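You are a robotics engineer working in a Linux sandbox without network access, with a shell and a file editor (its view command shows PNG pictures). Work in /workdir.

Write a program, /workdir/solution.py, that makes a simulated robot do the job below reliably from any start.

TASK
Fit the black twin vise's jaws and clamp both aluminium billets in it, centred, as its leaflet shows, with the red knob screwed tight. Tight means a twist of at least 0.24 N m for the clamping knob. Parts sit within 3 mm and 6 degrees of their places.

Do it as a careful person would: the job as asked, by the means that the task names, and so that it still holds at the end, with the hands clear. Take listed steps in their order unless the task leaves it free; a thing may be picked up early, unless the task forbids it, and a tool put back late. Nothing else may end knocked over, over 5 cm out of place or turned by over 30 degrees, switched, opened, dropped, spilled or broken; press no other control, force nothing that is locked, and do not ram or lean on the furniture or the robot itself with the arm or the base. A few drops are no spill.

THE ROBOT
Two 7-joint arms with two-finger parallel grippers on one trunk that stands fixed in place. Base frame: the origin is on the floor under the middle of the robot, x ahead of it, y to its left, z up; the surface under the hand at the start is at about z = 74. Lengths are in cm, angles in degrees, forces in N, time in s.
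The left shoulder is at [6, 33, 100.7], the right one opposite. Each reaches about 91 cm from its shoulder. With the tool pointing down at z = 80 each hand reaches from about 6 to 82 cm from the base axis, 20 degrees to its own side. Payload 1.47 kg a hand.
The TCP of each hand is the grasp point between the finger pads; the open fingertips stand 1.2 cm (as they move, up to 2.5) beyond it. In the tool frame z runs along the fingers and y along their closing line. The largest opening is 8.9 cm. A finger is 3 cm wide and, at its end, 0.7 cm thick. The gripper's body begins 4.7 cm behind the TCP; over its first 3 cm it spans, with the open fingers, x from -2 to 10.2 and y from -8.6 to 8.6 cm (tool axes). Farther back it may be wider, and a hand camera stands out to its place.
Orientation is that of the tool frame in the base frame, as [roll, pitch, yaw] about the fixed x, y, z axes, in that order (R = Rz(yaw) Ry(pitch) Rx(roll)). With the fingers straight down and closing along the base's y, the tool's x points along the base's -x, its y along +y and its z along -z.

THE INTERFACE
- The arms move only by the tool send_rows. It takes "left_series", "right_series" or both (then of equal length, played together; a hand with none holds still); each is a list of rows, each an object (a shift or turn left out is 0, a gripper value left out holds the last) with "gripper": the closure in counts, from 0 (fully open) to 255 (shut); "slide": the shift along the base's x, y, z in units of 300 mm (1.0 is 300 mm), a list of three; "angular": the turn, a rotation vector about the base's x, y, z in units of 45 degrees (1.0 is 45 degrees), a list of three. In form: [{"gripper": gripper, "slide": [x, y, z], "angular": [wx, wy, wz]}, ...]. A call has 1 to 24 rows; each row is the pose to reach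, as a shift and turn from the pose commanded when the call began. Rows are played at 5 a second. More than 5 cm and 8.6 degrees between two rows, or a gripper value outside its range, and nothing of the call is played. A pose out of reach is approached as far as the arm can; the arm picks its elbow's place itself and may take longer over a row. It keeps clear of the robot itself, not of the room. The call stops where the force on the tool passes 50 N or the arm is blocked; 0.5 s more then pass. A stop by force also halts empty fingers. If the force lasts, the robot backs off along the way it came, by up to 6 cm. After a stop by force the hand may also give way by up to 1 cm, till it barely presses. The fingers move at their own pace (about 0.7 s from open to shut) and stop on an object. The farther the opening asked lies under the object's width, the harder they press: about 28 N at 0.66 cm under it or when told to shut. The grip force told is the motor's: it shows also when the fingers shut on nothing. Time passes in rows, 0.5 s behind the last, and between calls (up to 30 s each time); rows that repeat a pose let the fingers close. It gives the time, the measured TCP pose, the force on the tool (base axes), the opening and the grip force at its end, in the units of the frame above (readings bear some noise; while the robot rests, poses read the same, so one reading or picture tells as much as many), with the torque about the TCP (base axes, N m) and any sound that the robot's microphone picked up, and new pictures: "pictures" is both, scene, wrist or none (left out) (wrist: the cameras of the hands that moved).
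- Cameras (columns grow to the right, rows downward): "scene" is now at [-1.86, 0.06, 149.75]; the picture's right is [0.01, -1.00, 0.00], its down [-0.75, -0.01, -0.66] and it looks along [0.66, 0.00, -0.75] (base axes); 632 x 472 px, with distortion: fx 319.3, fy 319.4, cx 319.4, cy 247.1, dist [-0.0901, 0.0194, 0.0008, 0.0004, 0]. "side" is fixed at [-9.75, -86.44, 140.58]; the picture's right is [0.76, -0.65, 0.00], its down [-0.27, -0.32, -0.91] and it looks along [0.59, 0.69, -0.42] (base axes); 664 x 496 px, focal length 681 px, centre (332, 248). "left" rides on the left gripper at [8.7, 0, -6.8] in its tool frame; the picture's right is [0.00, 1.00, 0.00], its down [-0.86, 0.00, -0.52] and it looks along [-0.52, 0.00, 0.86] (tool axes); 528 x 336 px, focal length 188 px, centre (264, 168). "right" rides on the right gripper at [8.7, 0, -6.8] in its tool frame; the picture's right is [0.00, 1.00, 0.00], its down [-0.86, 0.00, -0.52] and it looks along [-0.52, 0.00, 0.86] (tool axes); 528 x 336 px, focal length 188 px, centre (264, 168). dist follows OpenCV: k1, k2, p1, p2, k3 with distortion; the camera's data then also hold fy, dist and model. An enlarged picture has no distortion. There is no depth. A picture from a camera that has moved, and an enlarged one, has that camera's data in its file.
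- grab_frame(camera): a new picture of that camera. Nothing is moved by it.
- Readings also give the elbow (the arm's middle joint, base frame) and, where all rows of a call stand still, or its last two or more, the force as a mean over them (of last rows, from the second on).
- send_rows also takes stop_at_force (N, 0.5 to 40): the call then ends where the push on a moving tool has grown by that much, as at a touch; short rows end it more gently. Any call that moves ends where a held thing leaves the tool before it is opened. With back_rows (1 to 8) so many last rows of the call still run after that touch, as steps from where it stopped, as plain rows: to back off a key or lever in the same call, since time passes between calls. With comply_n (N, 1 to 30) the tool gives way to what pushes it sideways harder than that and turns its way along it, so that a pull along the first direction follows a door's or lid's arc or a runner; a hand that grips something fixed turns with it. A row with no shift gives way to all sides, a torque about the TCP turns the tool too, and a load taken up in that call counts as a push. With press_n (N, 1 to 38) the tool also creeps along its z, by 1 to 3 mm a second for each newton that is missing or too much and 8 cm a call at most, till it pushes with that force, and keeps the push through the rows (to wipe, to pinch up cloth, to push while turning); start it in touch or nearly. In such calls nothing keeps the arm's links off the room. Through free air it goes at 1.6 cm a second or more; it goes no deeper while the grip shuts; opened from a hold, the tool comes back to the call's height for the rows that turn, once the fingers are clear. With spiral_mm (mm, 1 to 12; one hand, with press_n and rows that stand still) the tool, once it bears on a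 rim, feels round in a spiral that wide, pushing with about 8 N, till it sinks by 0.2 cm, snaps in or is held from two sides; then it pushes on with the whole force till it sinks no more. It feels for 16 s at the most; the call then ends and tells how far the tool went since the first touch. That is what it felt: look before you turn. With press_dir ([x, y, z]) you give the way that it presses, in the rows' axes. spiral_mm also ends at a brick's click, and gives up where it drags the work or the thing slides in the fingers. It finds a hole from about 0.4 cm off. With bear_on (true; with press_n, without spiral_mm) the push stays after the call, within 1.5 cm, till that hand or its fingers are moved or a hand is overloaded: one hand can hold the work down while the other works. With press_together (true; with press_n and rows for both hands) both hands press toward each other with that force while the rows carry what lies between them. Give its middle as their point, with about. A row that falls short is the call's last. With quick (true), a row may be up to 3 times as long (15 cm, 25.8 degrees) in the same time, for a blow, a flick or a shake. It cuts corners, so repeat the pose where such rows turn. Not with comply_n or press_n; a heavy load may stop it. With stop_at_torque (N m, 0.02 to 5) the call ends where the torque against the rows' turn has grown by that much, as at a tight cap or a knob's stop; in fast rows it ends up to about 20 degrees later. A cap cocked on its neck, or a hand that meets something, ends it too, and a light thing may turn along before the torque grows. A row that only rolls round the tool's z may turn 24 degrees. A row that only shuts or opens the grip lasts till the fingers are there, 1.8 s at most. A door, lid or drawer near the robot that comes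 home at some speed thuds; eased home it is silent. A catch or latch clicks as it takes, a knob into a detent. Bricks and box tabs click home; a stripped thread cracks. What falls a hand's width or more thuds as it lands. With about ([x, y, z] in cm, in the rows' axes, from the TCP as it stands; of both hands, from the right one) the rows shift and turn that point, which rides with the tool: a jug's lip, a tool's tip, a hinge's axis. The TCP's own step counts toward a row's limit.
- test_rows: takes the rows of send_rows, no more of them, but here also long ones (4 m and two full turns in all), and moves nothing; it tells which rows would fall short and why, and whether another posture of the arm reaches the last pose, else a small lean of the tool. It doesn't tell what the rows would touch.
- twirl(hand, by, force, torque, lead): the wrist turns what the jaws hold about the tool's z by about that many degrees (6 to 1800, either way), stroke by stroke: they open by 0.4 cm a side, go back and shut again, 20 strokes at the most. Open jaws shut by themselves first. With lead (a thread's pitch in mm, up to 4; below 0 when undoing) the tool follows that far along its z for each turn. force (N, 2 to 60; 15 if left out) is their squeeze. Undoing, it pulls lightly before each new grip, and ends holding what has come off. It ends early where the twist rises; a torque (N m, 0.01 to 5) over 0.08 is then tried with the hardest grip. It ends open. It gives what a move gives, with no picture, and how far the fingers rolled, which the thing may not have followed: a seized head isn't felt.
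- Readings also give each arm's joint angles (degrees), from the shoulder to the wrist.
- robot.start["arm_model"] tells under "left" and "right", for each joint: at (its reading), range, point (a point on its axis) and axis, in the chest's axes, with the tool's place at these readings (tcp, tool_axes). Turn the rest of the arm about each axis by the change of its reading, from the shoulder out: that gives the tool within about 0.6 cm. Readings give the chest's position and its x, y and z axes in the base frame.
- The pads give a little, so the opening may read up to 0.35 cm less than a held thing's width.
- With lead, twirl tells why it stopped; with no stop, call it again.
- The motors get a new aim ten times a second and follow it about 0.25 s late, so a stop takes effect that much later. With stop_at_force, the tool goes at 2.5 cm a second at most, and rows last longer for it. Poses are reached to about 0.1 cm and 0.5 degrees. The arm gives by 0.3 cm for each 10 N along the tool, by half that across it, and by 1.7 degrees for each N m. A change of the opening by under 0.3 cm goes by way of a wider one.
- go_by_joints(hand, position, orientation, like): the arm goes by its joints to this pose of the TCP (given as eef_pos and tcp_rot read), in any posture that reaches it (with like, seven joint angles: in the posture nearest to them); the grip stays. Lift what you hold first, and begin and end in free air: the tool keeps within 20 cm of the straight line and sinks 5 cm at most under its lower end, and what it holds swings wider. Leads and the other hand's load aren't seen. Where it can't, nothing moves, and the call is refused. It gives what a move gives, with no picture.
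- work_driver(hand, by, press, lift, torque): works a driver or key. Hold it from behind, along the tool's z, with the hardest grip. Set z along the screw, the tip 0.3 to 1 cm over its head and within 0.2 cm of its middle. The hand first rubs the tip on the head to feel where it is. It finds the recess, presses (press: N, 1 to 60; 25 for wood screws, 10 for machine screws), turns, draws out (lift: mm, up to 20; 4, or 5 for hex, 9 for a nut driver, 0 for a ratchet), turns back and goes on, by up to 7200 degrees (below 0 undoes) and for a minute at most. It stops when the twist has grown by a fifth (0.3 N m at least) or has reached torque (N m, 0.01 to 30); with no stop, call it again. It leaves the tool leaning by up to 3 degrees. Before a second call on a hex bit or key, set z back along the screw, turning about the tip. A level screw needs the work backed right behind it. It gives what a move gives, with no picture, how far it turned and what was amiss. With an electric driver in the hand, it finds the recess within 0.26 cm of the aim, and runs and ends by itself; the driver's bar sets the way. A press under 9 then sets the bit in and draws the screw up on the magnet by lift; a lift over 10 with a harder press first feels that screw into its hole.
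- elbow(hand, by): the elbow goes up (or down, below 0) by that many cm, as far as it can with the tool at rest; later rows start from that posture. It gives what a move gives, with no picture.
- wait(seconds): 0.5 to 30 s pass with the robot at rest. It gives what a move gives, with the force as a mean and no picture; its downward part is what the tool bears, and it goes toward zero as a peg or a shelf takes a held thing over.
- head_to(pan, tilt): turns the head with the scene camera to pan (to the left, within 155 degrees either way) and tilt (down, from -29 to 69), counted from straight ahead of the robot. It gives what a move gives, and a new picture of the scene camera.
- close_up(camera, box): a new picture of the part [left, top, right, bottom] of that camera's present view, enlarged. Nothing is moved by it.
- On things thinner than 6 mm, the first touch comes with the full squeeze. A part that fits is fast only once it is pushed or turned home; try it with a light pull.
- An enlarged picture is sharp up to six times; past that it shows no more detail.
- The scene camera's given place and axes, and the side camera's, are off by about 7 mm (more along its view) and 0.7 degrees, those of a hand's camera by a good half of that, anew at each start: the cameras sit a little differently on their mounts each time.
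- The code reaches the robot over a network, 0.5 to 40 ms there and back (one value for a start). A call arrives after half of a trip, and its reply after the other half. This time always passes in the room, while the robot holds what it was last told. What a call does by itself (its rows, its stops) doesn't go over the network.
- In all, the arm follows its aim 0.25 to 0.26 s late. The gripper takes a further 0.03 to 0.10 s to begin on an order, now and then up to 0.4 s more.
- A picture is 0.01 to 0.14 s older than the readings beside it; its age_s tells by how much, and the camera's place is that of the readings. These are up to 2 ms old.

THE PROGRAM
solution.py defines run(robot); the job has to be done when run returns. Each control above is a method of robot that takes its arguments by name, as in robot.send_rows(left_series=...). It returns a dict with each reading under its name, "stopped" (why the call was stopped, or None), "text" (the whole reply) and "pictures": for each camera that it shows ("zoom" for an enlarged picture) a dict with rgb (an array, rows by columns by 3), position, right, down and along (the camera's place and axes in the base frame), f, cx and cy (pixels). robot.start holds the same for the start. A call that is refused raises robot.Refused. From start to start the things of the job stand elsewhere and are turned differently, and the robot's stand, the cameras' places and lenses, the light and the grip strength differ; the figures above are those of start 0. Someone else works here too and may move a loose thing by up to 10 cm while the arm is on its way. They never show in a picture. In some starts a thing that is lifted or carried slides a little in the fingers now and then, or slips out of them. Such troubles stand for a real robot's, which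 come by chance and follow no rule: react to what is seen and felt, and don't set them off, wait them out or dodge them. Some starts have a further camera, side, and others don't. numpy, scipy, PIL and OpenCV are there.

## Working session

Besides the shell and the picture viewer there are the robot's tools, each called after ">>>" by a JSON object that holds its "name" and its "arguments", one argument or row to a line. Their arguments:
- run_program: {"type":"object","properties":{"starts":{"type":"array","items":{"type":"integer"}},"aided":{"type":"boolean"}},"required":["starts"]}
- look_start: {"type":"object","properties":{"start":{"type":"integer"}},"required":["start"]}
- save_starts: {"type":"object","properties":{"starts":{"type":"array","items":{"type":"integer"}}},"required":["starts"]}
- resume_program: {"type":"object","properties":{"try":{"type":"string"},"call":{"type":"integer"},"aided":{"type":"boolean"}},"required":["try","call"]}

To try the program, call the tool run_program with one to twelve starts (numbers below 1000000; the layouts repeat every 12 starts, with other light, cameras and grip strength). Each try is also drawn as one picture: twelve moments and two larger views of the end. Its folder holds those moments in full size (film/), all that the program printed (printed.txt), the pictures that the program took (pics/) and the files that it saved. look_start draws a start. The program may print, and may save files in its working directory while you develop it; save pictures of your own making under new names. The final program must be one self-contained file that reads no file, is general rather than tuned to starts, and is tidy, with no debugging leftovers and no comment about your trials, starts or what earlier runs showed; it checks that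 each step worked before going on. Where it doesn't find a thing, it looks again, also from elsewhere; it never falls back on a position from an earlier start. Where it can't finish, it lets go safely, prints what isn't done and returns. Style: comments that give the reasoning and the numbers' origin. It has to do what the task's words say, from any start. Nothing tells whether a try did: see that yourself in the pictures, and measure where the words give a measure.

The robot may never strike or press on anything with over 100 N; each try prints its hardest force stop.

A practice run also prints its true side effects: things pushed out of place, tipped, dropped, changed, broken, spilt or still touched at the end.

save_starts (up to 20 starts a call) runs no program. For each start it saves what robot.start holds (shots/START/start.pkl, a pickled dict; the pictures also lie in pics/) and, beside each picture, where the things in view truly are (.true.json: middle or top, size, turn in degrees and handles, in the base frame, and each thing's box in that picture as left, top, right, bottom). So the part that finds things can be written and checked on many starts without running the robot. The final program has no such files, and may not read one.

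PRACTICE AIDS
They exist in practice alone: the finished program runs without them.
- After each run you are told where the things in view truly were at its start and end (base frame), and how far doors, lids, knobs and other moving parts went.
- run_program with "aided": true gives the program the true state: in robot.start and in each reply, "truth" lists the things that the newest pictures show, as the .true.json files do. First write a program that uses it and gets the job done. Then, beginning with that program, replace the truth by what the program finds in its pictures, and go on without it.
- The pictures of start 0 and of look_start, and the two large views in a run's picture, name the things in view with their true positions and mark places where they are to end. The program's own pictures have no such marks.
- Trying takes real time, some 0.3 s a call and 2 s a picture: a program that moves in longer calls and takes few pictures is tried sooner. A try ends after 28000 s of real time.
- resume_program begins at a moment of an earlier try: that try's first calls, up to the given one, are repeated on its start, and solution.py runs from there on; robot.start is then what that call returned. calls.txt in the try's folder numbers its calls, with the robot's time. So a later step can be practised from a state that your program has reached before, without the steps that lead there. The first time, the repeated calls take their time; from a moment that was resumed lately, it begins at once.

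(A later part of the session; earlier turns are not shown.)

```bash
cd /workdir && sed -n 470,975p solution.py
```

```text
LOOKS = {FIXED: (0.25, -0.08, -0.19), SLIDING: (0.9, -0.02, -0.09), BILLET: (1.25, -0.02, -0.12),
         WEDGE: (0.7, -0.24, -1.07), KNOB: (0.35, -1.09, -1.28)}

ON_TABLE = (1, 1, 0.03, 0.2, 0.2, 15)  # how a standing part's pose may differ from a guess


def work_area(z, step):
    return grid(np.arange(*WORK_X, step), np.arange(*WORK_Y, step), [z])[:, :, 0]


def log_colours(rgb):
    logs = np.log(rgb + np.float32(4))
    return np.stack([logs.mean(-1), logs[..., 1] - logs[..., 0], logs[..., 2] - logs[..., 0]], -1)


def colours(view, points):
    return log_colours(sample(view.smooth, view.pixels(points)))


def bed_colour(view, vise):
    return np.median(colours(view, apply(vise, block(span(10, 0.5), span(3.5, 0.5), [0]))), 0)


def likeness(shades, shape, shine=0.3):
    """0 to 1. Brightness has the widest margin: metal changes with the angle that it is seen at."""
    margin = np.array([shine, 0.08, 0.12]) + 0.12 * np.abs(LOOKS[shape]) * [0, 1, 1]
    return np.exp(-0.5 * (((shades - LOOKS[shape]) / margin) ** 2).sum(-1))


def patches(image, cells, size, count):
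    """Level poses at which a patch of this size stands out in the image laid over the cells."""
    step = cells[1, 0, 0] - cells[0, 0, 0]
    around = grid(*[span(max(size) / 2 + 2.5, step)] * 2, [0])[:, :, 0]
    yaws, answers = np.arange(0, 180, 10), []
    for yaw in yaws:
        beyond = (np.abs((around @ turn(UP * yaw))[..., :2]) - np.array(size) / 2).max(-1)
        inner, rim = beyond < 0, (beyond > 0) & (beyond < 1.2)
        pattern = inner / inner.sum() - 0.8 * rim / rim.sum()
        answers.append(cv2.filter2D(image.astype(np.float32), -1, pattern))
    best, way = np.max(answers, 0), np.argmax(answers, 0)
    peaks = np.argwhere((best == ndimage.maximum_filter(best, round(3 / step))) & (best > 0.15))
    peaks = sorted(map(tuple, peaks), key=lambda cell: -best[cell])
    return [level(*cells[cell], yaws[way[cell]]) for cell in peaks[:count]]


def find_vise(view):
    """The vise is the large thing that is much darker than the table; None if no such thing fits."""
    cells = work_area(TABLE_Z + BED_HEIGHT, 0.5)
    light, seen = colours(view, cells)[..., 0], view.shows(view.pixels(cells))
    fits = []
    for guess in patches(seen & (light < np.median(light[seen]) - 0.5), cells, (23, 13), 3):
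        pose = search([view], VISE, [guess @ level(yaw=yaw) for yaw in span(15, 3)],
                      block(span(6, 0.25), span(6, 0.25), [0]), 0.12)
        fits.append(Fit([view], VISE, pose, (2, 2, 1, 0.7, 0.7, 5), 0.4))
    return max((fit for fit in fits if fit.share > 0.6), key=lambda fit: fit.support, default=None)


def top_of(shape):
    """The half sizes of a part's top, and its height."""
    height = shape.corners[:, 2].max()
    return shape.corners[shape.corners[:, 2] > height - 0.01].max(0)


def stand_fit(view, shape, guess, doubt, bed, cover, either_way=True):
    """Fits a part that stands within doubt (cm) of the guess; a jaw may face either way."""
    fits = []
    for flip in (0, 180) if shape in JAWS and either_way else (0,):
        poses = [about(guess[:3, 3], UP * (flip + yaw)) @ guess for yaw in span(12, 4)]
        pose = search([view], shape, poses, block(span(doubt, 0.1), span(doubt, 0.1), [0]), 0.06, cover)
        fits.append(Fit([view], shape, pose, ON_TABLE, 0.2, cover))

    def evidence(fit):
        # A far ledge and a near foot can line up alike; both jaws' ledges are of the sliding jaw's steel.
        ledge = apply(fit.pose, block([shape.corners[:, 0].max() - 0.15], span(3, 0.3), [1.4]))
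        return fit.support * (1 + 0.3 * likeness(colours(view, ledge) - bed, SLIDING, 1.0).mean())

    best = max(fits, key=evidence)
    return best


def find_parts(view, shape, bed, table, cover):
    """What may be such a part standing on the table, each with its merit from 0 to 1."""
    x, y, height = top_of(shape)
    cells = work_area(table + height, 0.25)
    sought = view.shows(view.pixels(cells)) & (cells[..., 0] < FARTHEST)
    alike = likeness(colours(view, cells) - bed, shape) * sought
    top = block(span(0.6, 0.2) * x, span(0.8, 0.1) * y, [height])
    found = []
    for guess in patches(alike, cells, (2 * x, 2 * y), 10):
        fit = stand_fit(view, shape, raised(guess, -height), 1.0, bed, cover)
        spots = apply(fit.pose, top)
        spots = spots[~hidden(spots, view.pose[:3, 3], cover)]
        if len(spots) > len(top) / 4:
            fit.merit = fit.share * likeness(colours(view, spots) - bed, shape).mean()
            found.append(fit)
    return found


# ---------------------------------------------------------------------------
# Calibration: the cameras sit a little off their given places
# ---------------------------------------------------------------------------

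class Calibration:
    """The vise's pose and each camera's true seat, from sightings of the vise from several sides.

    A hand camera's carrier is the tool as it reads; the head camera's is its given pose.
    """

    MOUNT_PLAY = np.repeat([0.5, 0.5], 3)       # cm and degrees, from the task's figures
    CARRIER_PLAY = np.repeat([0.02, 0.06], 3)   # what the tool's readings miss of its pose
    EDGE_PLAY = np.array([0.01, 0.01, 0.03, 0.4, 0.4, 0.08])  # bevels and glints shift the edges

    def __init__(self, mounts):
        self.given, self.mounts = dict(mounts), dict(mounts)
        self.sightings, self.vise = [], None

    def add(self, camera, view, fit):
        lever = np.eye(6)
        carrier = view.pose @ inv(self.mounts[camera])
        lever[:3, 3:] = np.cross(np.eye(3), fit.pose[:3, 3] - carrier[:3, 3]).T * np.pi / 180
        spread = fit.spread + np.diag(self.EDGE_PLAY ** 2) + lever @ np.diag(self.CARRIER_PLAY ** 2) @ lever.T
        self.sightings.append((camera, carrier, inv(view.pose) @ fit.pose, inv(np.linalg.cholesky(spread))))

        def unpack(numbers):
            steps = numbers[4:].reshape(-1, 6)
            return level(*numbers[:4]), {name: nudged(self.given[name], step)
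                                         for name, step in zip(self.given, steps)}

        def misses(numbers):
            vise, mounts = unpack(numbers)
            return np.concatenate([weight @ offset(vise, base @ mounts[name] @ seen)
                                   for name, base, seen, weight in self.sightings]
                                  + list(numbers[4:].reshape(-1, 6) / self.MOUNT_PLAY))

        start = np.r_[fit.pose[:3, 3], bearing(fit.pose[:, 0]), np.zeros(6 * len(self.given))]
        answer = least_squares(misses, start, loss="soft_l1", f_scale=2)
        self.vise, self.mounts = unpack(answer.x)


# ---------------------------------------------------------------------------
# What is in the way: the height of everything on the table
# ---------------------------------------------------------------------------

CLUTTER_STEP = 0.5


def table_hues(view, bed, table):
    """The hues, beside the bed's, that cover a twentieth or more of the table near the robot."""
    cells = work_area(table, CLUTTER_STEP)
    near = view.shows(view.pixels(cells)) & (cells[..., 0] < np.mean(WORK_X))
    hues, found = (colours(view, cells) - bed)[near][:, 1:], []
    rest = hues
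    while len(rest):
        tree = cKDTree(rest)
        counts = tree.query_ball_point(rest[::20], 0.05, return_length=True)
        if counts.max() < len(hues) / 20:
            break
        found.append(np.median(rest[tree.query_ball_point(rest[::20][counts.argmax()], 0.05)], 0))
        rest = rest[norm(rest - found[-1], axis=1) > 0.12]
    return found


def bare_table(view, bed, hues):
    """Where the picture shows bare table, lit or shaded."""
    shades = log_colours(view.smooth) - bed
    bare = np.zeros(shades.shape[:2], bool)
    for hue in hues:
        bare |= (norm(shades[..., 1:] - hue, axis=-1) < 0.15) & (shades[..., 0] > -0.1)
    return cv2.morphologyEx(bare.astype(np.float32), cv2.MORPH_OPEN, np.ones((3, 3)))


def carve_clutter(views, masks, table, known):
    """How high other things than the known may stand: up to where a view looks past them at the table."""
    cells = work_area(table, CLUTTER_STEP)
    heights = np.zeros(cells.shape[:2], np.float32)
    taken = Relief(table, heights, known).lack(cells[:, :, None], 0.9) < 0.1
    for height in np.arange(0.5, 27):  # the leaflet, the tallest thing, is 27 cm high
        for view, mask in zip(views, masks):
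            pixels = view.pixels(cells[taken] + UP * height)
            spots = np.clip(pixels.round(), 0, view.size - 1).astype(int)
            taken[taken] = ~(view.shows(pixels) & (mask[spots[:, 1], spots[:, 0]] > 0))
        heights[taken] = height + 1
    # Specks are grain; gaps come from glints and print in the table's colour.
    heights = ndimage.grey_closing(heights * ndimage.binary_opening(heights > 0, np.ones((3, 3))), 9)
    # No view gets past the leaflets, but they lean back from their feet by 1 in 2.
    for before, row in zip(heights, heights[1:]):
        row[row > 20] = np.minimum(row, np.maximum(before, 3) + 2 * CLUTTER_STEP)[row > 20]
    return heights


class Relief:
    """A height map of the clutter and of things with known shapes, given as (shape, pose).

    Snags are tool poses that looked clear, but at which a grasp has failed.
    """

    STEP = 0.1
    CORNER = np.array([WORK_X[0], WORK_Y[0]]) - (CLUTTER_STEP - STEP) / 2

    def __init__(self, table, clutter, things, snags=()):
        fine = round(CLUTTER_STEP / self.STEP)
        self.heights = (table + np.kron(clutter, np.ones((fine, fine)))).astype(np.float32)
        self.snags, self.grown = snags, {}
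        for shape, pose in things:
            for hull, planes in zip(shape.hulls, shape.lumps_at(pose)):
                self.stamp(apply(pose, hull.points), planes)

    def cells(self, points):
        return tuple(np.clip((points[..., k] - float(self.CORNER[k])) / self.STEP + 0.5, 0,
                             self.heights.shape[k] - 1).astype(np.int32) for k in (0, 1))

    def stamp(self, corners, planes):
        rows, columns = (np.arange(ticks.min(), ticks.max() + 1) for ticks in self.cells(corners))
        places = self.CORNER + self.STEP * grid(rows, columns)
        rise = np.where(np.abs(planes[:, 2]) < 1e-6, 1e-6, planes[:, 2])
        cuts = -(places @ planes[:, :2].T + planes[:, 3]) / rise
        top, bottom = cuts[..., rise > 0].min(-1), cuts[..., rise < 0].max(-1)
        patch = np.ix_(rows, columns)
        self.heights[patch] = np.maximum(self.heights[patch], np.where(top > bottom, top, 0))

    def lack(self, points, margin):
        """How far each set of points is under the top of something within margin of it."""
        if margin not in self.grown:
            disc = norm(grid(*[span(margin, self.STEP)] * 2), axis=-1) < margin + self.STEP / 2
            self.grown[margin] = cv2.dilate(self.heights, disc.astype(np.uint8))
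        return (self.grown[margin][self.cells(points)] - points[..., 2]).max(-1)

    def room(self, points, table):
        """The distance from each point to the nearest thing, or to the rim of the work area."""
        bare = np.pad(self.heights[1:-1, 1:-1] < table + 0.2, 1).astype(np.uint8)
        return self.STEP * cv2.distanceTransform(bare, cv2.DIST_L2, 5)[self.cells(points)]


# ---------------------------------------------------------------------------
# Finding a part that has fallen or is hidden: it may lie anywhere, on any side
# ---------------------------------------------------------------------------

def newcomers(before, now, bare, parts, relief):
    """Where the head sees something new that is neither table nor one of these parts, largest first."""
    unexplained = 1 - bare
    for shape, pose in parts:
        outline = cv2.convexHull(now.pixels(widened(apply(pose, shape.corners), 0.4)).astype(np.int32))
        cv2.fillConvexPoly(unexplained, outline, 0)
    cells = work_area(0, 0.25)
    cells[..., 2] = relief.heights[relief.cells(cells)] + 2  # about where a lying part's top is
    old, new = (sample(view.tones, view.pixels(cells)) for view in (before, now))
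    # Grain and exposure change the tones by up to a twentieth.
    changed = (norm(new - old, axis=-1) > 0.1 * norm(old, axis=-1)) & (cells[..., 0] < FARTHEST)
    amount = ndimage.gaussian_filter(changed * sample(unexplained, now.pixels(cells)), 6)
    peaks = (amount == ndimage.maximum_filter(amount, 25)) & (amount > 0.1)
    return list(cells[peaks][np.argsort(-amount[peaks])[:5]])


def attitudes(shape, step=15):
    """Turns of a part about its middle, all round and step degrees apart."""
    counts = np.arange(int(41253 / step ** 2)) + 0.5  # a sphere has 41253 square degrees
    heights, angles = 1 - 2 * counts / len(counts), counts * np.pi * (3 - np.sqrt(5))  # a sunflower spiral
    spiral = np.c_[np.sqrt(1 - heights ** 2)[:, None] * np.c_[np.cos(angles), np.sin(angles)], heights]
    taken = np.zeros((0, 3))
    for down in [-rolled(shape, rest)[2, :3] for rest in RESTS[shape]] + list(spiral):
        if (taken @ down < np.cos(np.radians(0.6 * step))).all():
            taken = np.r_[taken, [twin[:3, :3] @ down for twin in twins(shape)]]
            for yaw in range(0, 360, step):
                yield level(yaw=yaw) @ frame(axes=turn(swing(down, -UP))) @ frame(-shape.middle)


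def lying_poses(views, shape, place, relief):
    """Poses in which the part could lie on the relief near the place, those that fit the views best first."""
    fields = [edge_field(view, 0.15 * view.scale(frame(place))) for view in views]
    skin, sides = shape.skin(0.6), circle(0, 0, 0, 1, 8)
    places = block(span(3.5, 0.25), span(3.5, 0.25), [0])
    found = []
    for attitude in attitudes(shape):
        pose, arms = frame(place) @ attitude, apply(attitude, skin)
        points = (place + arms).astype(np.float32) + places[:, None].astype(np.float32)
        gaps = points[..., 2] - relief.heights[relief.cells(points)]
        drops = gaps.min(1, keepdims=True)
        # It must nearly touch on all sides of its middle; half a step's tilt lifts one end by 0.7 cm.
        borne = ((gaps < drops + 0.7) @ (arms @ sides.T > 0).astype(np.float32)).all(1)
        if borne.any():
            shifts = (places - drops * UP)[borne]
            # Edges that lie anywhere agree by about a third.
            scores = sum((agreement(view, field, shape, pose, shifts) - 0.33).sum(1)
                         for view, field in zip(views, fields))
            found.append((scores.max(), frame(shifts[scores.argmax()]) @ pose))
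    return [pose for _, pose in sorted(found, key=lambda entry: -entry[0])]


def shows_teeth(views, shape, pose):
    """Whether a jaw with this pose shows the row of teeth, 0.6 cm apart, that it has over its ledge."""
    row, ripple = apply(pose, block([top_of(shape)[0]], span(3, 0.3), [1.8])), 0
    for view in views:
        if not hidden(row, view.pose[:3, 3], shape.lumps_at(pose)).all():
            bends = np.diff(np.log(sample(view.tones, view.pixels(row)).mean(1)), 2)
            ripple += abs(bends[::2].mean() - bends[1::2].mean()) / 8
    return ripple > 0.03  # in four views, teeth give twice this, a smooth face under half of it


def best_fit(views, shape, guesses, cover):
    """Of the fits from these guesses, the one that explains most of the views."""
    strengths = [norm(edge_field(view, 0), axis=2) for view in views]

    def settle(guess):
        for reach in (0.4, 0.15):
            fit = Fit(views, shape, guess, np.repeat([0.5, 10], 3), reach, cover)
            guess = fit.pose
        return fit

    def evidence(fit):
        # Drawing the edges makes each picture edge count once: a jaw taken the wrong way up has as many
        # edges matched as the right way up, but two of them on one.
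        total = 0
        for view, strength in zip(views, strengths):
            points, runs, _ = edges_in_sight(view, shape, fit.pose, cover)
            ends = view.pixels(apply(fit.pose, points))[:, None] + runs[:, None] * [[-0.5], [0.5]]
            drawn = np.zeros(strength.shape, np.uint8)
            cv2.polylines(drawn, ends.round().astype(np.int32), False, 1, 3)
            total += (strength[drawn > 0] - 0.2).sum()
        # A sliding jaw on its back has, within 2 mm, the outline of an upright one. The teeth tell which.
        if shape in JAWS and shows_teeth(views, shape, fit.pose):
            total *= 1.4
        return total * fit.share

    return max(map(settle, guesses), key=evidence)


# ---------------------------------------------------------------------------
# Choosing grasps
# ---------------------------------------------------------------------------

FULL_GAP = 8.9
SLACK = 0.9        # how much wider than a part the fingers come and go
SQUEEZE = 1.0      # how much narrower than a part they are told to be: their full force
PAD = (1.6, 4.0)   # half width and length
ARM_REACH = 63.8   # shoulder to wrist joint, 1 cm short of the stretched arm
CAMERA_MOUNT = frame((8.65, 0, -6.78), turn((0, -31.15, 0)) @ turn((0, 0, 90)))


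def link_angle(gap):
    """The fingers swing on links 5.5 cm long; this is their angle from the tool's z, in radians."""
    return np.arcsin((gap / 2 - 0.9) / 5.5)


def tip_length(gap):
    """How far the fingertips stand beyond the TCP."""
    return 5.5 * np.cos(link_angle(gap)) - 3.0


def hand_shape(gap, slack=0.0):
    """The room that the hand takes, in the tool frame, as it opens from gap by slack.

    The sizes are from the task's figures and from pictures of the hand.
    """
    shape, tip, inner, outer = Shape("hand"), tip_length(gap), gap / 2, (gap + slack) / 2
    for side in (-1, 1):
        def layer(width, thickness, back):
            return block((-width, width), (side * inner, side * (outer + thickness)), [tip - back])

        def knuckle(opening, length):
            """A point on the outer link, whose corner stands 26 degrees farther out than the finger."""
            angle = link_angle(opening) + np.radians(26)
            return block((-0.9, 0.9), [side * (3.5 + length * np.sin(angle))], [length * np.cos(angle) - 9.1])

        shape.lump(layer(PAD[0], 0.7, 0), layer(1.0, 1.4, 0.4), layer(PAD[0], 1.9, 4.0),
                   layer(PAD[0], 1.9, 5.5), layer(0.9, 3.3, 5.5), layer(0.9, 3.3, 7.5))
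        shape.lump(layer(0.9, 3.3, 5.5), knuckle(gap, 5.7), knuckle(gap + slack, 5.7), knuckle(gap, 0))
    shape.lump(oblong(2.6, 5.2, -4.7), oblong(3.6, 5.2, -9))
    shape.lump(block((7.5, 11.2), (-1.6, 1.6), (-9, -6.1)))    # camera
    shape.lump(block((-5.5, -3), (-1.8, 1.8), (-13, -8.8)))    # box on the back
    return shape


def arm_stretch(tools, shoulder):
    """For tool poses: the wrist joint's distance from the shoulder, and the last joint's angle.

    The wrist joint lies 24.7 cm behind the TCP and 7.6 cm beside the tool's axis (arm_model); the last
    joint reads 0 with the camera facing away from the shoulder.
    """
    x, y, z, place = (tools[..., :3, k] for k in range(4))
    out = place - 24.7 * z - shoulder
    ahead, aside, along = ((out * axis).sum(-1) for axis in (x, y, z))
    return np.hypot(along, np.hypot(ahead, aside) - 7.6), np.degrees(np.arctan2(aside, ahead))


def skew(held):
    """The turn, in the tool frame, that would set a part with this pose square with the pads."""
    axis = held[:3, np.abs(held[1, :3]).argmax()]
    return swing(axis * np.sign(axis[1]), np.eye(3)[1])


class Grasps:
    """Ways to hold a shape: the tool's poses in the part's frame, the widths held and their costs."""

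    # By the ends, both pads bear fully. Across, a ledge or a slope leaves them less.
    ACROSS = {FIXED: 1.5, SLIDING: 5.0, BILLET: 0.0, WEDGE: 0.5, KNOB: 0.0}
    # The soft pads also hold a part that is a little askew, and each 5 degrees reach 2 cm farther.
    CANTS = (0, -4, 4, -8, 8)

    def __init__(self, shape):
        self.shape, self.hands = shape, {}
        skin = shape.skin(0.2)
        cants = [(frame(axes=turn((cant, 0, 0))), 0.08 * cant ** 2) for cant in self.CANTS]
        rows = []
        for axis in (0, 2) if shape is KNOB else (0, 1, 2):
            depths = skin[:, axis]
            width = round(np.ptp(depths), 1)
            faces = skin[depths > depths.max() - 0.25], skin[depths < depths.min() + 0.25]
            centre = shape.middle
            if axis != 2:
                centre[2] = np.mean([face[:, 2].mean() for face in faces])
            extra = self.ACROSS[shape] * (axis != 1)
            self.hands[width] = hand_shape(width, SLACK).skin(0.6).astype(np.float32)
            # A part's twins give the grasps that are left out here.
            ways = (1, -1) if SAME_AFTER[shape] == 360 or (axis == 2 and shape is not BILLET) else (1,)
            around = SAME_AFTER[shape] if axis == 2 or shape is BILLET else 360
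            for way, lean in product(ways, range(0, around, 10)):
                closing = way * np.eye(3)[axis]
                ahead = turn(closing * lean) @ -np.eye(3)[0 if axis == 2 else 2]
                axes = np.c_[np.cross(closing, ahead), closing, ahead]
                local = [(face - centre) @ axes for face in faces]
                nearest = ((skin - centre) @ ahead).min()
                for aside, tip in product(span(0 if shape is KNOB else 1.5, 0.5), np.arange(-2, 2, 0.25)):
                    # Skin points on the pads, at 0.04 square cm each.
                    area = 0.04 * min(((abs(face[:, 0] - aside) < PAD[0]) & (face[:, 2] < tip)
                                       & (face[:, 2] > tip - PAD[1])).sum() for face in local)
                    back = tip - tip_length(width)
                    if area > 1.4 and back - nearest < 3.8:  # the palm is 4.7 cm behind the TCP
                        pose = frame(centre + axes @ (aside, 0, back), axes)
                        cost = extra + 8 / area + 8 * (area < 2.5) + abs(aside) + 2 * max(0.4 - tip, 0)
                        rows += [(pose @ cant, width, cost + price) for cant, price in cants]
        self.poses, self.widths, self.costs = map(np.array, zip(*rows))

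    def pruned(self, possible):
        """The square grasps, and those canted ones that are possible where the square one is not."""
        possible = possible.reshape(-1, len(self.CANTS))
        kept = ((possible & ~possible[:, :1]) | (np.array(self.CANTS) == 0)).ravel()
        few = copy(self)
        few.poses, few.widths, few.costs = self.poses[kept], self.widths[kept], self.costs[kept]
        return few

    def only(self, pose, gap):
        """The one grasp that a hand already has."""
        one = copy(self)
        one.poses, one.costs = pose[None], np.zeros(1)
        one.widths = self.widths[[np.abs(self.widths - gap).argmin()]]
        return one

    def at(self, pose, rise, relief, shoulders):
        """What each grasp costs each hand more with the part at this pose; infinite if it cannot be."""
        tools = pose @ self.poses
        lean = slant(-tools[:, :3, 2].T)
        costs = []
        for shoulder in shoulders:
            stretch, roll = arm_stretch(raised(tools, rise), shoulder)
            cost = 0.5 * np.maximum(stretch - ARM_REACH + 1.5, 0) + np.maximum(abs(roll) - 120, 0) / 30
            costs.append(np.where((stretch < ARM_REACH) & (abs(roll) < 155) & (lean < 56), cost, np.inf))
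        # Leaning costs, and more so with the camera on the low side, where it sees little.
        common = (lean / 30) ** 2 + 2 * np.maximum(-tools[:, 2, 0], 0)
        # Within 1.5 cm and 15 degrees of a failed grasp, the same is likely to happen again.
        for snag in relief.snags:
            apart = norm(tools[:, :3, 3] - snag[:3, 3], axis=1) / 1.5
            for axis in (1, 2):
                apart = np.hypot(apart, norm(np.cross(tools[:, :3, axis], snag[:3, axis]), axis=1) / 0.26)
            common += 12 * np.exp(-apart ** 2 / 2)
        for width, skin in self.hands.items():
            reached = np.flatnonzero((self.widths == width) & np.isfinite(costs).any(0))
            for first in range(0, len(reached), 200):
                tried = reached[first:first + 200]
                moves = tools[tried, :3].astype(np.float32)
                points = (moves[:, :, :3] @ skin.T + moves[:, :, 3:]).transpose(0, 2, 1)
                # Margins of one, three and six times the error in a measured place.
                for margin, above, price in ((0.15, 0.2, np.inf), (0.4, 0.3, 4.0), (0.9, 0.3, 1.0)):
                    common[tried] += np.where(relief.lack(points, margin) > -above, price, 0)
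        return costs + common


class Stop:
    """A place for a part, which the hand reaches from rise above, and what each grasp costs there."""

    def __init__(self, grasps, pose, rise, relief, shoulders, seat=None):
        self.seat, self.poses = seat, [pose @ twin for twin in twins(grasps.shape)]
        costs = [grasps.at(like, rise, relief, shoulders) for like in self.poses]
        self.costs, self.choice = np.min(costs, 0), np.argmin(costs, 0)


class Leg:
    """The best way for one hand to bring a part from stop to stop; the way beyond costs onward."""

    def __init__(self, grasps, start, end, onward):
        costs = grasps.costs + start.costs + end.costs
        best = self.hand, index = np.unravel_index(costs.argmin(), costs.shape)
        self.start, self.end = start.poses[start.choice[best]], end.poses[end.choice[best]]
        self.grasp, self.width, self.seat = grasps.poses[index], grasps.widths[index], end.seat
        self.cost = costs[best] + 0.08 * norm((self.end - self.start)[:2, 3]) + onward


# ---------------------------------------------------------------------------
# The robot
# ---------------------------------------------------------------------------

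def given_pose(picture):
    axes = np.c_[picture["right"], picture["down"], picture["along"]]
    return frame(picture["position"], Rotation.from_matrix(axes).as_matrix())


class Rig:
```

```bash
cd /workdir && sed -n 975,1445p solution.py
```

```text
class Rig:
    """The robot's controls, its newest readings and its cameras."""

    def __init__(self, robot):
        self.robot, self.readings = robot, dict(robot.start)
        self.calibration = Calibration({"scene": np.eye(4), "left": CAMERA_MOUNT, "right": CAMERA_MOUNT})

    def call(self, control, **arguments):
        reply = getattr(self.robot, control)(**arguments)
        self.readings.update(reply)
        return reply

    def tool(self, side):
        axes = Rotation.from_euler("xyz", self.readings[side + "_tcp_rot"], degrees=True).as_matrix()
        return frame(self.readings[side + "_eef_pos"], axes)

    def gap(self, side):
        return self.readings[side + "_finger_gap"]

    def view(self, camera, box=None):
        if box is None:
            picture = self.call("grab_frame", camera=camera)["pictures"][camera]
        else:
            picture = self.call("close_up", camera=camera, box=list(map(int, box)))["pictures"]["zoom"]
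        if camera == "scene":
            carrier, fingers = given_pose(picture), []
        else:
            carrier = self.tool(camera)
            fingers = hand_shape(self.gap(camera)).lumps_at(carrier)[:-2]
        return View(picture["rgb"], picture["f"], (picture["cx"], picture["cy"]),
                    carrier @ self.calibration.mounts[camera], fingers)

    def close_up(self, camera, whole, points):
        """The points enlarged, by no more than the six times that stay sharp."""
        low, high = whole.box(points, 4)
        size = np.maximum(high - low, whole.size // 5)
        low = np.clip((low + high - size) // 2, 0, whole.size - size)
        return self.view(camera, np.r_[low, low + size])

    def panorama(self):
        """The work area from the head, put together from close-ups."""
        whole = self.view("scene")
        low, high = whole.box(block(WORK_X, WORK_Y, [TABLE_Z]), 0)
        size = whole.size * 2 // 11
        counts = np.ceil((high - low) / (size - 4)).astype(int)
        corners = grid(*map(np.linspace, low, high - size, counts)).reshape(-1, 2)
        tiles = [self.view("scene", np.r_[corner, corner + size]) for corner in corners]
        focal = tiles[0].focal
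        centre = np.max([tile.centre * focal / tile.focal for tile in tiles], 0)
        extent = np.max([centre + (tile.size - tile.centre) * focal / tile.focal for tile in tiles], 0)
        rgb = np.zeros((int(extent[1]), int(extent[0]), 3), np.uint8)
        for tile in tiles:
            scale = focal / tile.focal
            cv2.warpAffine(tile.rgb, np.c_[np.eye(2) * scale, centre - scale * tile.centre],
                           rgb.shape[1::-1], rgb, borderMode=cv2.BORDER_TRANSPARENT)
        return View(rgb, focal, centre + 0.5, tiles[0].pose)


def pointing_down(place, yaw, lean=0.0, toward=0.0):
    """A tool pose with the camera toward yaw and the fingers leaning toward a bearing."""
    return frame(place, turn(turn(UP * toward) @ (0, -lean, 0)) @ turn(UP * yaw) @ np.diag([1, -1, -1]))


class Hand:
    """One arm. aim is the pose last commanded, from which rows count."""

    POSTURE = (-20, -22.5, -12, 125, -5, 77, 4.5)  # joint angles when parked, elbow up

    def __init__(self, rig, side):
        self.rig, self.side, self.aim = rig, side, rig.tool(side)
        chest = frame(rig.readings["chest position"], np.transpose(rig.readings["chest axes"]))
        self.shoulder = apply(chest, rig.readings["arm_model"][side]["point"][0])
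        self.outward = np.sign(self.shoulder[1] - chest[1, 3])
        # Beside the trunk, high over the table's edge and out of the head's sight.
        self.home = pointing_down(self.shoulder + (30, 21 * self.outward, 4.3), 35 * self.outward)
        self.load, self.held = None, None  # the shape in the fingers, and its pose in the tool frame
        self.gap_asked = FULL_GAP

    @property
    def pose(self):
        return self.rig.tool(self.side)

    @property
    def gap(self):
        return self.rig.gap(self.side)

    @property
    def holding(self):
        return self.load is not None and self.gap > self.gap_asked + SQUEEZE / 2

    @property
    def parked(self):
        return norm(offset(self.aim, self.home)) < 1.5

    def look(self, points, margin):
        """A close-up of the points and of what lies within margin of them."""
        return self.rig.close_up(self.side, self.rig.view(self.side), widened(points, margin))

    def send(self, rows, **options):
        reply = self.rig.call("send_rows", **{self.side + "_series": rows}, **options)
        return reply["stopped"] or ("out of reach" if "out of reach" in reply["text"] else None)

    def grip(self, gap):
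        self.gap_asked = gap
        self.send([{"gripper": round(255 * float(np.clip(1 - gap / FULL_GAP, 0, 1)))}])
        # After stops the aim is only an estimate. The arm rests now, within 0.1 cm of the true command.
        if norm((self.pose - self.aim)[:3, 3]) > 0.15:
            self.aim = self.pose

    def play(self, poses, **options):
        """Goes through the poses; returns why it stopped, or None."""
        for first in range(0, len(poses), 20):  # 20 rows turn less than half a turn
            batch = poses[first:first + 20]
            steps = [offset(self.aim, pose) for pose in batch]
            stopped = self.send([{"slide": (step[:3] / 30).tolist(), "angular": (step[3:] / 45).tolist()}
                                 for step in steps], **options)
            if stopped:
                # The command then lies on the rows' line, as far along as the tool got.
                line = [nudged(start, offset(start, end) * share)
                        for start, end in zip([self.aim] + batch, batch) for share in np.linspace(0, 1, 30)]
                self.aim = min(line, key=lambda pose: norm(offset(pose, self.pose) / np.repeat([1, 10], 3)))
                return stopped
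            self.aim = batch[-1]
        return None

    def path(self, start, goal, stride):
        """Poses along a straight line, turning the way that keeps the last joint off its limit."""
        def split(pose):
            lean, out = swing(-UP, pose[:3, 2]), bearing(pose[:3, 3] - self.shoulder)
            return np.r_[pose[:3, 3], lean, out + wrap(bearing(turn(-lean) @ pose[:3, 0]) - out)]

        first, last = split(start), split(goal)
        change = last - first
        count = int(max(norm(change[:3]) / stride, (norm(change[3:6]) + abs(change[6])) / 7.5)) + 1
        return [frame(row[:3], turn(row[3:6])) @ pointing_down((0, 0, 0), row[6])
                for row in np.linspace(first, last, count + 1)[1:]]

    def follow(self, poses):
        stopped = self.play([self.drawn_in(pose) for pose in poses])
        if stopped:
            raise Setback(f"the {self.side} arm stopped: {stopped}")

    def go(self, goal, stride=3.5):
        self.follow(self.path(self.aim, goal, stride))

    def rise(self, height):
        self.go(raised(self.aim, height), 1.5)

    def feel(self, goal, force, stride=0.4):
        """Goes slowly toward the goal; tells whether a touch of this force ended the move."""
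        return self.play(self.path(self.aim, goal, stride), stop_at_force=force) is not None

    def feel_round(self):
        """Presses down lightly and circles, 3 mm wide at most, till the load drops into its guide."""
        self.send([{}] * 3, press_n=10, spiral_mm=3, press_dir=[0, 0, -1])
        self.aim = self.pose

    def release(self):
        self.grip(self.gap + SLACK)
        self.load = None
        self.rise(5)

    def drawn_in(self, pose):
        """The pose, moved toward the shoulder if the arm would be too short for it."""
        out = (pose[:3, 3] - self.shoulder) * [1, 1, 0]
        short = max(arm_stretch(pose, self.shoulder)[0] - ARM_REACH - 0.5, 0)
        return frame(-1.1 * short * out / norm(out)) @ pose

    def travel(self, goal, relief, above=3.0):
        """Goes straight to the goal, but as much higher as it takes to pass over everything."""
        skin = hand_shape(self.gap).skin(1.2)
        if self.load:
            skin, above = np.r_[skin, apply(self.held, self.load.skin(1.2))], 1.2
        poses = [self.aim] + self.path(self.aim, goal, 1.5 if self.load else 3.0)
        for _ in range(3):  # raising a pose costs reach, and drawing it in may call for raising it
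            poses = [self.drawn_in(pose) for pose in poses]
            heights = np.array([pose[2, 3] for pose in poses])
            needs = heights + relief.lack(np.array([apply(pose, skin) for pose in poses]), 1.5) + above
            # The arm lags by a row and cuts corners: be up a row early, and make one hump of all.
            needs = np.maximum(ndimage.maximum_filter1d(needs, 3), heights)
            needs = np.minimum(np.maximum.accumulate(needs), np.maximum.accumulate(needs[::-1])[::-1])
            poses = [raised(pose, lift) for pose, lift in zip(poses, needs - heights)]
        if norm(offset(self.aim, poses[0])) > 0.1:
            self.go(poses[0], 1.5)
        self.follow([pose for start, end in zip(poses, poses[1:]) for pose in self.path(start, end, 3.5)])
        if norm(offset(self.aim, goal)) > 0.01:
            self.go(goal, 1.5)

    def park(self, relief=None):
        if self.parked:
            return
        if relief:
            self.travel(self.home, relief)
        else:
            self.go(self.home)
        # The elbow wanders over many moves, and the reach with it.
        if np.abs(np.subtract(self.rig.readings[self.side + "_joint angles"], self.POSTURE)).max() > 25:
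            with suppress(self.rig.robot.Refused):  # it is tried again at the next parking
                self.rig.call("go_by_joints", hand=self.side, position=self.home[:3, 3].tolist(),
                              orientation=[180, 0, float(bearing(self.home[:, 0]))], like=list(self.POSTURE))


# ---------------------------------------------------------------------------
# Keeping track of what is where
# ---------------------------------------------------------------------------

class Part:
    """A loose part. It is astray if it lies where or how the head's search does not find it."""

    def __init__(self, shape, pose, astray=False):
        self.shape, self.pose, self.astray = shape, pose, astray

    @property
    def place(self):
        return apply(self.pose, self.shape.middle)


class Bench:
    """What is known of the table, and the ways to look at it."""

    # Hand poses for calibrating: distance back from the vise, roll, lean, and the lean's bearing.
    # Rolls tell a camera's seat from the vise's place across the tool, leans along it.
    SIGHTINGS = ((3, 145, 10, 0), (0, 70, 32, 60), (8, 65, 0, 0), (2, 0, 20, 0),
                 (0, -70, 32, -60), (3, -110, 10, 0))

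    def __init__(self, rig, hands):
        self.rig, self.hands = rig, hands
        self.beds = {}  # the bed's colour in each camera
        self.first_sight = self.hues = self.clutter = None
        self.loose, self.filled = [], []  # parts and seats
        self.mishaps = Counter()          # for each shape; a failed grasp counts 1, a drop 2
        self.snags = []

    @property
    def vise(self):
        return self.rig.calibration.vise

    @property
    def table(self):
        return self.vise[2, 3] - BED_HEIGHT

    def things(self, without=None):
        return ([(VISE, self.vise)]
                + [(seat.shape, self.vise @ seat.pose) for seat in self.filled if seat is not without]
                + [(part.shape, part.pose) for part in self.loose if part is not without])

    def lumps(self, without=None):
        return [lump for shape, pose in self.things(without) for lump in shape.lumps_at(pose)]

    def relief(self, without=None, clutter=True):
        return Relief(self.table, self.clutter * clutter, self.things(without), self.snags)

    def open_seats(self, shape):
        return [seat for step in STEPS for seat in step if seat.shape is shape and seat not in self.filled]

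    def parts(self, shape):
        return [part for part in self.loose if part.shape is shape]

    def known(self, part):
        return any(norm(part.place - other.place) < 2 for other in self.loose)

    def on_clutter(self, part):
        return self.clutter is not None and Relief(self.table, self.clutter, []).lack(part.place[None], 0) > 0

    def wanted(self):
        """The shapes that are still to be fitted, in the leaflet's order."""
        return [step[0].shape for step in STEPS if self.open_seats(step[0].shape)]

    def missing(self):
        return [shape for shape in self.wanted() if len(self.parts(shape)) < len(self.open_seats(shape))]

    # -- the first look -----------------------------------------------------

    def take_stock(self):
        """Finds the vise, calibrates the cameras on it and maps the clutter."""
        calibration = self.rig.calibration
        for hand in self.hands:
            hand.grip(FULL_GAP)
            hand.park()
        for pan in (0, 12, -12):
            self.rig.call("head_to", pan=pan, tilt=47)
            panorama = self.rig.panorama()
            fit = find_vise(panorama)
            if fit:
                break
        else:
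            raise GiveUp("the vise was not found")
        calibration.add("scene", panorama, fit)
        self.beds["scene"] = bed_colour(panorama, fit.pose)
        shots = [("scene", panorama, panorama.pose)]
        for hand in self.hands:
            shots += self.tour(hand)
        for camera, view, carrier in shots:
            view.pose = carrier @ calibration.mounts[camera]
        self.find_loose(panorama)
        self.first_sight, self.hues = panorama, table_hues(panorama, self.beds["scene"], self.table)
        masks = [bare_table(view, self.beds[camera], self.hues) for camera, view, _ in shots]
        for mask in masks[1:]:
            mask[len(mask) * 5 // 6:] = 0  # the gripper's body mirrors the table
        self.clutter = carve_clutter([view for _, view, _ in shots], masks, self.table, self.things())

    def tour(self, hand):
        """Takes a hand over its half of the table and round the vise; returns its pictures."""
        shots, beds = [], []
        for x, y in ((56, 38), (74, 24), (58, 22)):
            hand.go(hand.drawn_in(pointing_down((x, y * hand.outward, self.table + 26), 0, 25)))
            shots.append((hand.side, self.rig.view(hand.side), hand.pose))
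        out = bearing(self.vise[:3, 3] - hand.shoulder)
        for back, roll, lean, toward in self.SIGHTINGS:
            place = self.vise[:3, 3] - back * turn(UP * out)[:, 0]
            hand.go(hand.drawn_in(pointing_down(place, out + roll, lean, out + toward) @ level(z=-13)))
            whole = self.rig.view(hand.side)
            shots.append((hand.side, whole, hand.pose))
            guess = search([whole], VISE, [raised(self.vise, z) for z in span(2.5, 0.5)],
                           block(span(3.6, 0.15), span(3.6, 0.15), [0]), 0.1)
            halves = [apply(guess, block((-0.5 * end, 11.5 * end), (-4.5, 4.5), (0, 1.5))) for end in (-1, 1)]
            views = [whole] + [self.rig.close_up(hand.side, whole, half) for half in halves]
            for reach in (0.4, 0.12):
                fit = Fit(views, VISE, guess, (1, 1, 1, 1.5, 1.5, 2), reach)
                guess = fit.pose
            if fit.share > 0.55:
                self.rig.calibration.add(hand.side, whole, fit)
                beds.append(bed_colour(whole, fit.pose))
        hand.go(frame((-8, 0, 8)) @ hand.aim)
        hand.park()
        if len(beds) < 3:
            raise GiveUp(f"the {hand.side} camera does not make out the vise")
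        self.beds[hand.side] = np.r_[np.min(beds, 0)[0], np.median(beds, 0)[1:]]
        return shots

    # -- loose parts --------------------------------------------------------

    def find_loose(self, view):
        """Renews the list of loose parts from the head's view.

        Returns two lists of places that are worth a closer look: likely ones, and unlikely ones.
        """
        earlier = [part for part in self.loose if not part.astray]
        self.loose = [part for part in self.loose if part.astray]
        cover, likely, unlikely = self.lumps(), [], []
        for shape in self.missing():
            fits = find_parts(view, shape, self.beds["scene"], self.table, cover)
            for fit in sorted(fits, key=lambda fit: -fit.merit):
                same = [part for part in earlier if part.shape is shape
                        and (np.abs(mismatch(shape, part.pose, fit.pose)) < np.repeat([0.8, 7], 3)).all()]
                part = same[0] if same else Part(shape, fit.pose)
                if fit.merit < 0.25 or shape not in self.missing() or self.known(part):
                    continue
                if fit.merit < 0.48:  # parts have merits from 0.55 up, the other kit's things up to 0.42
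                    unlikely.append(part.place)
                elif not same and (self.mishaps[shape] > 1 or self.on_clutter(part)):
                    likely.append(part.place)  # from here, one on its head or in print looks much the same
                else:
                    self.loose.append(part)
        return likely, [part.place for part in earlier if not self.known(part)] + unlikely[:2]

    def survey(self):
        """Looks where the loose parts are now: with the head, and with a hand for those that it misses."""
        for hand in self.hands:
            hand.park(self.relief())
        sight = self.rig.panorama()
        likely, unlikely = self.find_loose(sight)
        if self.missing():
            bare = bare_table(sight, self.beds["scene"], self.hues)
            news = newcomers(self.first_sight, sight, bare, self.things()[1:], self.relief(clutter=False))
            # The head does not see behind the vise, and a black jaw hardly shows on it or against its ends.
            behind, low = 8.5 * np.sign(self.vise[0, 1]), 2 - BED_HEIGHT
            nooks = [(x, y, z) for y, z in ((behind, low), (0, 2)) for x in (-3, 3, -9, 9)]
            nooks += [(x, behind / 2, low) for x in (-14, 14)]
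            self.hunt(likely + news + unlikely + list(apply(self.vise, nooks)))

    def hunt(self, leads):
        """Looks round these places till no part is missing."""
        visited = []
        while leads and self.missing():
            place = leads.pop(0)
            if all(norm(place - other) > 2 for other in visited):
                visited.append(place)
                leads = self.examine(place) + leads

    def examine(self, place):
        """Takes note of the missing parts that lie at this place; returns where to look next, if anywhere."""
        views, = self.look_round([place + block((-6, 6), (-6, 6), [0])])
        while self.missing():  # one may lie on another
            fits = [self.recognise(views, shape, place) for shape in self.missing()]
            fit = max(fits, key=lambda fit: fit.share)
            part = Part(fit.shape, fit.pose, astray=True)
            if fit.share > 0.5 and np.abs(part.place - place)[:2].max() > 2.8:
                return [part.place]  # it is at the rim of the search, and may really lie beyond
            if fit.share < 0.64 or self.known(part):  # a part shows 0.68 of its edges or more, chance 0.6
                break
            self.loose.append(part)
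            # If it was missed at the first look, it was taken for clutter.
            near = norm(work_area(part.place[2], CLUTTER_STEP) - part.place, axis=-1) < 6
            if self.clutter[near].max(initial=0) < 7:
                self.clutter[near] = 0
        return []

    def recognise(self, views, shape, place):
        """Fits a part that lies anyhow near the place. One that has slid onto a pin is under the relief."""
        guided = [raised(self.vise @ seat.pose, height) for seat in self.open_seats(shape)
                  for height in np.linspace(0, seat.depth, 6)]
        guesses = [pose for pose in guided if norm((pose[:3, 3] - place)[:2]) < 5]
        guesses += lying_poses(views, shape, place, self.relief(clutter=False))[:40]
        return best_fit(views, shape, guesses, self.lumps())

    def look_round(self, targets):
        """For each target, a set of points: close-ups of it from four sides."""
        place, relief = np.concatenate(targets).mean(0), self.relief()
        hand, other = sorted(self.hands, key=lambda hand: norm(hand.shoulder - place))
        other.park(relief)
        hand.grip(FULL_GAP)
        out, skin = bearing(place - hand.shoulder), hand_shape(FULL_GAP).skin(1.2)
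        views = []
        for roll in (130, 45, -45, -130):
            pose = hand.drawn_in(pointing_down(place, out + roll, 5, out) @ level(x=2, z=-11))
            # 6 cm clear a lost part, wherever it lies. If the arm falls short, the view from there will do.
            with suppress(Setback):
                hand.travel(raised(pose, max(relief.lack(apply(pose, skin), 1.5) + 6, 0)), relief, 6)
            whole = self.rig.view(hand.side)
            views.append([self.rig.close_up(hand.side, whole, widened(points, 1)) for points in targets])
        return list(zip(*views))

    def look_closely(self, hand, part):
        """Measures the part from just above; it may have been moved while the arm came."""
        view = hand.look(apply(part.pose, part.shape.corners), 1.0)
        fit = stand_fit(view, part.shape, part.pose, 0.8, self.beds[hand.side], self.lumps(part),
                        either_way=not part.astray)  # one astray has been seen from all round
        change = offset(part.pose, fit.pose)
        if part.shape is KNOB and abs(part.pose[2, 2]) > 0.99:
            change[5] = 0  # it is round
        if fit.share < 0.38 or norm(change[:3]) > 0.8 or norm(change[3:]) > 6:  # a part shows half its edges
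            raise Setback(f"the {part.shape.name} is not where it was seen")
        part.pose = nudged(part.pose, change)

    def distrust(self, part, tool):
        """After a grasp at this tool pose has failed: the part is sought afresh, and gripped otherwise."""
        self.loose.remove(part)
        self.snags.append(tool)
        self.mishaps[part.shape] += 1

    # -- fitted parts -------------------------------------------------------

    def sits(self, views, seat):
        """Whether the views show the part in its seat."""
        shape, pose, cover = seat.shape, self.vise @ seat.pose, self.lumps(seat)
        guess = search(views, shape, [pose], block(span(1, 0.05), span(1, 0.05), [0]), 0.05, cover)
        fit = Fit(views, shape, guess, (0.3, 0.3, 0.2, 2, 2, 3), 0.3, cover)
        return fit.share > 0.45 and seat.has(mismatch(shape, pose, fit.pose))

    def inspect(self, seats):
        """Looks at fitted parts from all round. Those that are out of place count as lost."""
        targets = [apply(self.vise @ seat.pose, seat.shape.corners) for seat in seats]
        wrong = [seat for seat, views in zip(seats, self.look_round(targets)) if not self.sits(views, seat)]
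        self.filled = [seat for seat in self.filled if seat not in wrong]
        self.hunt([apply(self.vise @ seat.pose, seat.shape.middle) for seat in wrong])

    def reopen(self, seat):
        """Has the part in this seat fitted once more."""
        self.filled.remove(seat)
        self.loose.append(Part(seat.shape, self.vise @ seat.pose, astray=True))

    def check_seat(self, hand, seat):
        """Makes sure that the part just let go is in its place. One view judges depth poorly."""
        self.filled.append(seat)
        if not self.sits([hand.look(apply(self.vise @ seat.pose, seat.shape.corners), 1.0)], seat):
            self.inspect([seat])


# ---------------------------------------------------------------------------
# The job
```

```bash
cd /workdir && cat tools/mc.py | head -50; ls runs/024_start535; cat src/75_dev.py; tail -20 runs/024_start535/printed.txt | cut -c1-250; ls *.png v 2>/dev/null | head -40
```

```text
from drops import *
import time,sys,types
from multiprocessing import Pool
G={}; SHO=[np.array([6,33,100.7]),np.array([6,-33,100.7])]
def mk(st):
    job=Job.__new__(Job); job.shoulders=SHO
    rig=types.SimpleNamespace(calibration=types.SimpleNamespace(vise=st['vise']))
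    b=job.bench=Bench(rig,[]); b.clutter=st['clutter']
    b.filled=[s for step in STEPS for s in step if any(n==s.shape.name and np.allclose(p,s.pose,atol=.2) for n,p in st['filled'])]
    b.loose=[Part(SH[n],p) for n,p in st['loose']]
    class L(dict):
        def __missing__(s,k): s[k]=Grasps(k); return s[k]
    job.grasps=G.setdefault(0,L())
    return job
def clear(b,part):
    r=b.relief(part); return r.room(apply(part.pose,part.shape.skin(.4)),b.table).min()
def case(i):
    rng=np.random.default_rng(i); s,st=ST[rng.integers(len(ST))]; job=mk(st); b=job.bench; shape=b.wanted()[0]
    P=b.parts(shape); part=P[rng.integers(len(P))]; p0=part.pose
    while 1:
        part.pose=nudged(frame(turn(UP*rng.uniform(0,360))[:,0]*rng.uniform(4,10))@p0,np.r_[0,0,0,0,0,rng.uniform(-10,10)])
        c=clear(b,part)
        if c>.6: break
    return s,job,part,c
def go(i):
    s,job,part,c=case(i); g=job.grasps[part.shape]
    cost=(Stop(g,part.pose,6,job.bench.relief(part),SHO).costs+g.costs).min()
    return i,s,part.shape.name,part.place[:2].round(1),round(bearing(part.pose[:,0])),round(float(c),1),round(float(cost),1)
import os
if not os.path.exists('st16.pkl'):
    pickle.dump([(s,st) for s in range(240,252) for st in pickle.load(open(f'/workdir/runs/016_start{s}/dev.pkl','rb'))['state'][:3 if s==247 else 99]],open('st16.pkl','wb'))
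ST=[x for x in pickle.load(open('st16.pkl','rb')) if len(x[1]['loose'])+len(x[1]['filled'])==8]
if __name__=='__main__':
    for (s,a),(t,b) in zip(ST,ST[1:]):
        if 0:
            for n,p in b['loose']:
                ds=[offset(q,p) for m,q in a['loose'] if m==n]
                if ds and min(norm(x[:3]) for x in ds)>1:
                    job=mk(b); part=[x for x in job.bench.loose if x.pose is p][0]
                    print('moved',s,n,min(ds,key=lambda x:norm(x[:3]))[[0,1,5]],p[:2,3],clear(job.bench,part))
    t0=time.time()
    with Pool(2) as p: R=p.map(go,range(int(sys.argv[1])),4)
    pickle.dump(R,open('mc.pkl','wb'))
    print(time.time()-t0,np.percentile([min(r[-1],99) for r in R],[50,75,90,95]))
    for r in R:
        if r[-1]>16: print(r)
calls.txt
dev.pkl
film
film.png
pics
printed.txt
solution.py
trace.txt
import pickle, time
np.set_printoptions(suppress=True, precision=2, linewidth=200)
TRACE, OVER, KEEP, CALLS = [], [], [], [0, 0.0]
def trace(*a):
    TRACE.append('%d %.0fs ' % tuple(CALLS) + ' '.join('%.2f' % x if isinstance(x, (float, np.floating)) else str(x) for x in a))
def overlay(v, fit, cover, hand=None):
    im = (255 * (v.rgb / 255.) ** .75).astype(np.uint8)
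    P, runs, n = edges_in_sight(v, fit.shape, fit.pose, cover)
    for a, r in zip(v.pixels(apply(fit.pose, P)), runs):
        cv2.line(im, tuple(((a - r * .2) * 16).astype(int)), tuple(((a + r * .2) * 16).astype(int)), (0, 255, 0), 1, cv2.LINE_AA, 4)
    im = cv2.resize(im, (528, 336))
    cv2.putText(im, '#%d ' % len(OVER) + TRACE[-1][:24], (3, 16), 0, .6, (0, 255, 255), 1)
    OVER.append(im); KEEP.append(dict(rgb=v.rgb, f=v.focal, c=v.centre + .5, cam=v.pose, shape=fit.shape.name, pose=fit.pose, cover=cover, tag=TRACE[-1], args=fit.args, truth=getattr(fit, 'truth', None), tool=hand and hand.pose))
_fit = Fit.__init__
def _fit2(self, views, shape, guess, play, reach, cover=(), axes=np.eye(3)):
    _fit(self, views, shape, guess, play, reach, cover, axes); self.args = (guess, play, reach, axes)
Fit.__init__ = _fit2
_call = Rig.call
def _call2(self, control, **k):
    r = _call(self, control, **k); CALLS[0] += 1; CALLS[1] = self.readings['t']
    if r.get('stopped') and 'as was asked' not in r['stopped']: trace('STOP', control, r['stopped'])
    for l in r['text'].splitlines():
        if any(w in l.lower() for w in ('sound', 'heard', 'click', 'thud', 'short', 'slid', 'slip', 'left the')): trace('TEXT', l[:200])
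    return r
Rig.call = _call2
STATE = []
def dev_state(bench):
    STATE.append(dict(call=CALLS[0], vise=bench.vise, clutter=bench.clutter, beds=dict(bench.beds), mounts=dict(bench.rig.calibration.mounts), loose=[(p.shape.name, p.pose) for p in bench.loose], filled=[(s.shape.name, s.pose) for s in bench.filled]))
def dev_force(hand):
    return np.array(hand.rig.readings[hand.side + "_wrist_force"])
JOB = []
def dev_save():
    for job in JOB: print('tilts', [t['tilt'] for t in job.rig.readings.get('truth') or [] if t['name'] in [s.name for s in LOOKS]] if job.rig.view('scene') else 0)
    open('trace.txt', 'w').write('\n'.join(TRACE) + '\n')
    pickle.dump(dict(over=OVER, keep=KEEP, state=STATE, hunts=HUNTS), open('dev.pkl', 'wb'))
def dev_truth(job, fit):
    c = apply(fit.pose, (fit.shape.corners.max(0) + fit.shape.corners.min(0)) / 2)
    T = [t for t in job.rig.readings.get('truth') or [] if t['name'] == fit.shape.name]
    if not T: return ''
    t = fit.truth = min(T, key=lambda t: norm(t['centre'] - c))
    return 'err %s tilt %s/%.0f' % (c - t['centre'], t['tilt'], slant(fit.pose[:3, 2]))
HUNTS = []
def dev_hunt(bench, views, fit, place):
    dev_state(bench)
    for v in views[1:3]: overlay(v, fit, bench.lumps())
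    HUNTS.append(dict(shape=fit.shape.name, state=STATE[-1], spot=place, truth=bench.rig.readings.get('truth'), T1=[], pose=fit.pose, share=fit.share, views=[dict(rgb=v.rgb, f=v.focal, c=v.centre + .5, cam=v.pose, fingers=v.fingers) for v in views]))
DROPS = 0
def dev_start(job):
    if not DROPS: return
    rng = np.random.default_rng(int(abs(job.rig.robot.start['left_eef_pos'][0]) * 100))
    chosen = set(rng.permutation(8)[:DROPS].tolist()) | {2, 3}
    JOB.append(job)
    follow, travel, insert = Hand.follow, Hand.travel, Job.insert
    armed = [False]
    def insert2(self, hand, seat, pose):
        k = len(self.bench.filled); armed[0] = k in chosen; chosen.discard(k)
        insert(self, hand, seat, pose)
    def follow2(self, poses):
        if armed[0] and norm((poses[-1] - self.aim)[:2, 3]) > 3:
            armed[0] = False
            k = int(rng.uniform(.25, 1) * len(poses)); j = max(k - 4, 0)
            if j: follow(self, poses[:j])
            batch = poses[j:k + 2]; g = round(255 * max(1 - (self.gap + 1) / FULL_GAP, 0))
            rows = [{"slide": (s[:3] / 30).tolist(), "angular": (s[3:] / 45).tolist()} for s in (offset(self.aim, p) for p in batch)]
            for r in rows[k - j:]: r['gripper'] = g
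            self.send(rows); self.aim = batch[-1]
            trace('INJECT', self.load.name, (self.pose @ self.held)[:3, 3])
            self.grip(self.gap_asked)
            raise Setback('injected ' + self.load.name)
        follow(self, poses)
    Hand.follow, Job.insert = follow2, insert2
Setback: injected fixed jaw
Setback: injected sliding jaw
Setback: injected sliding jaw
Not done: no hand can get at the sliding jaw. Still to fit: sliding jaw, aluminium billet, brass wedge, clamping knob
tilts [0, 0, 0, 0, 0, 0, 0, 0]
v:
a.png
b.png
c.png
d.png
```

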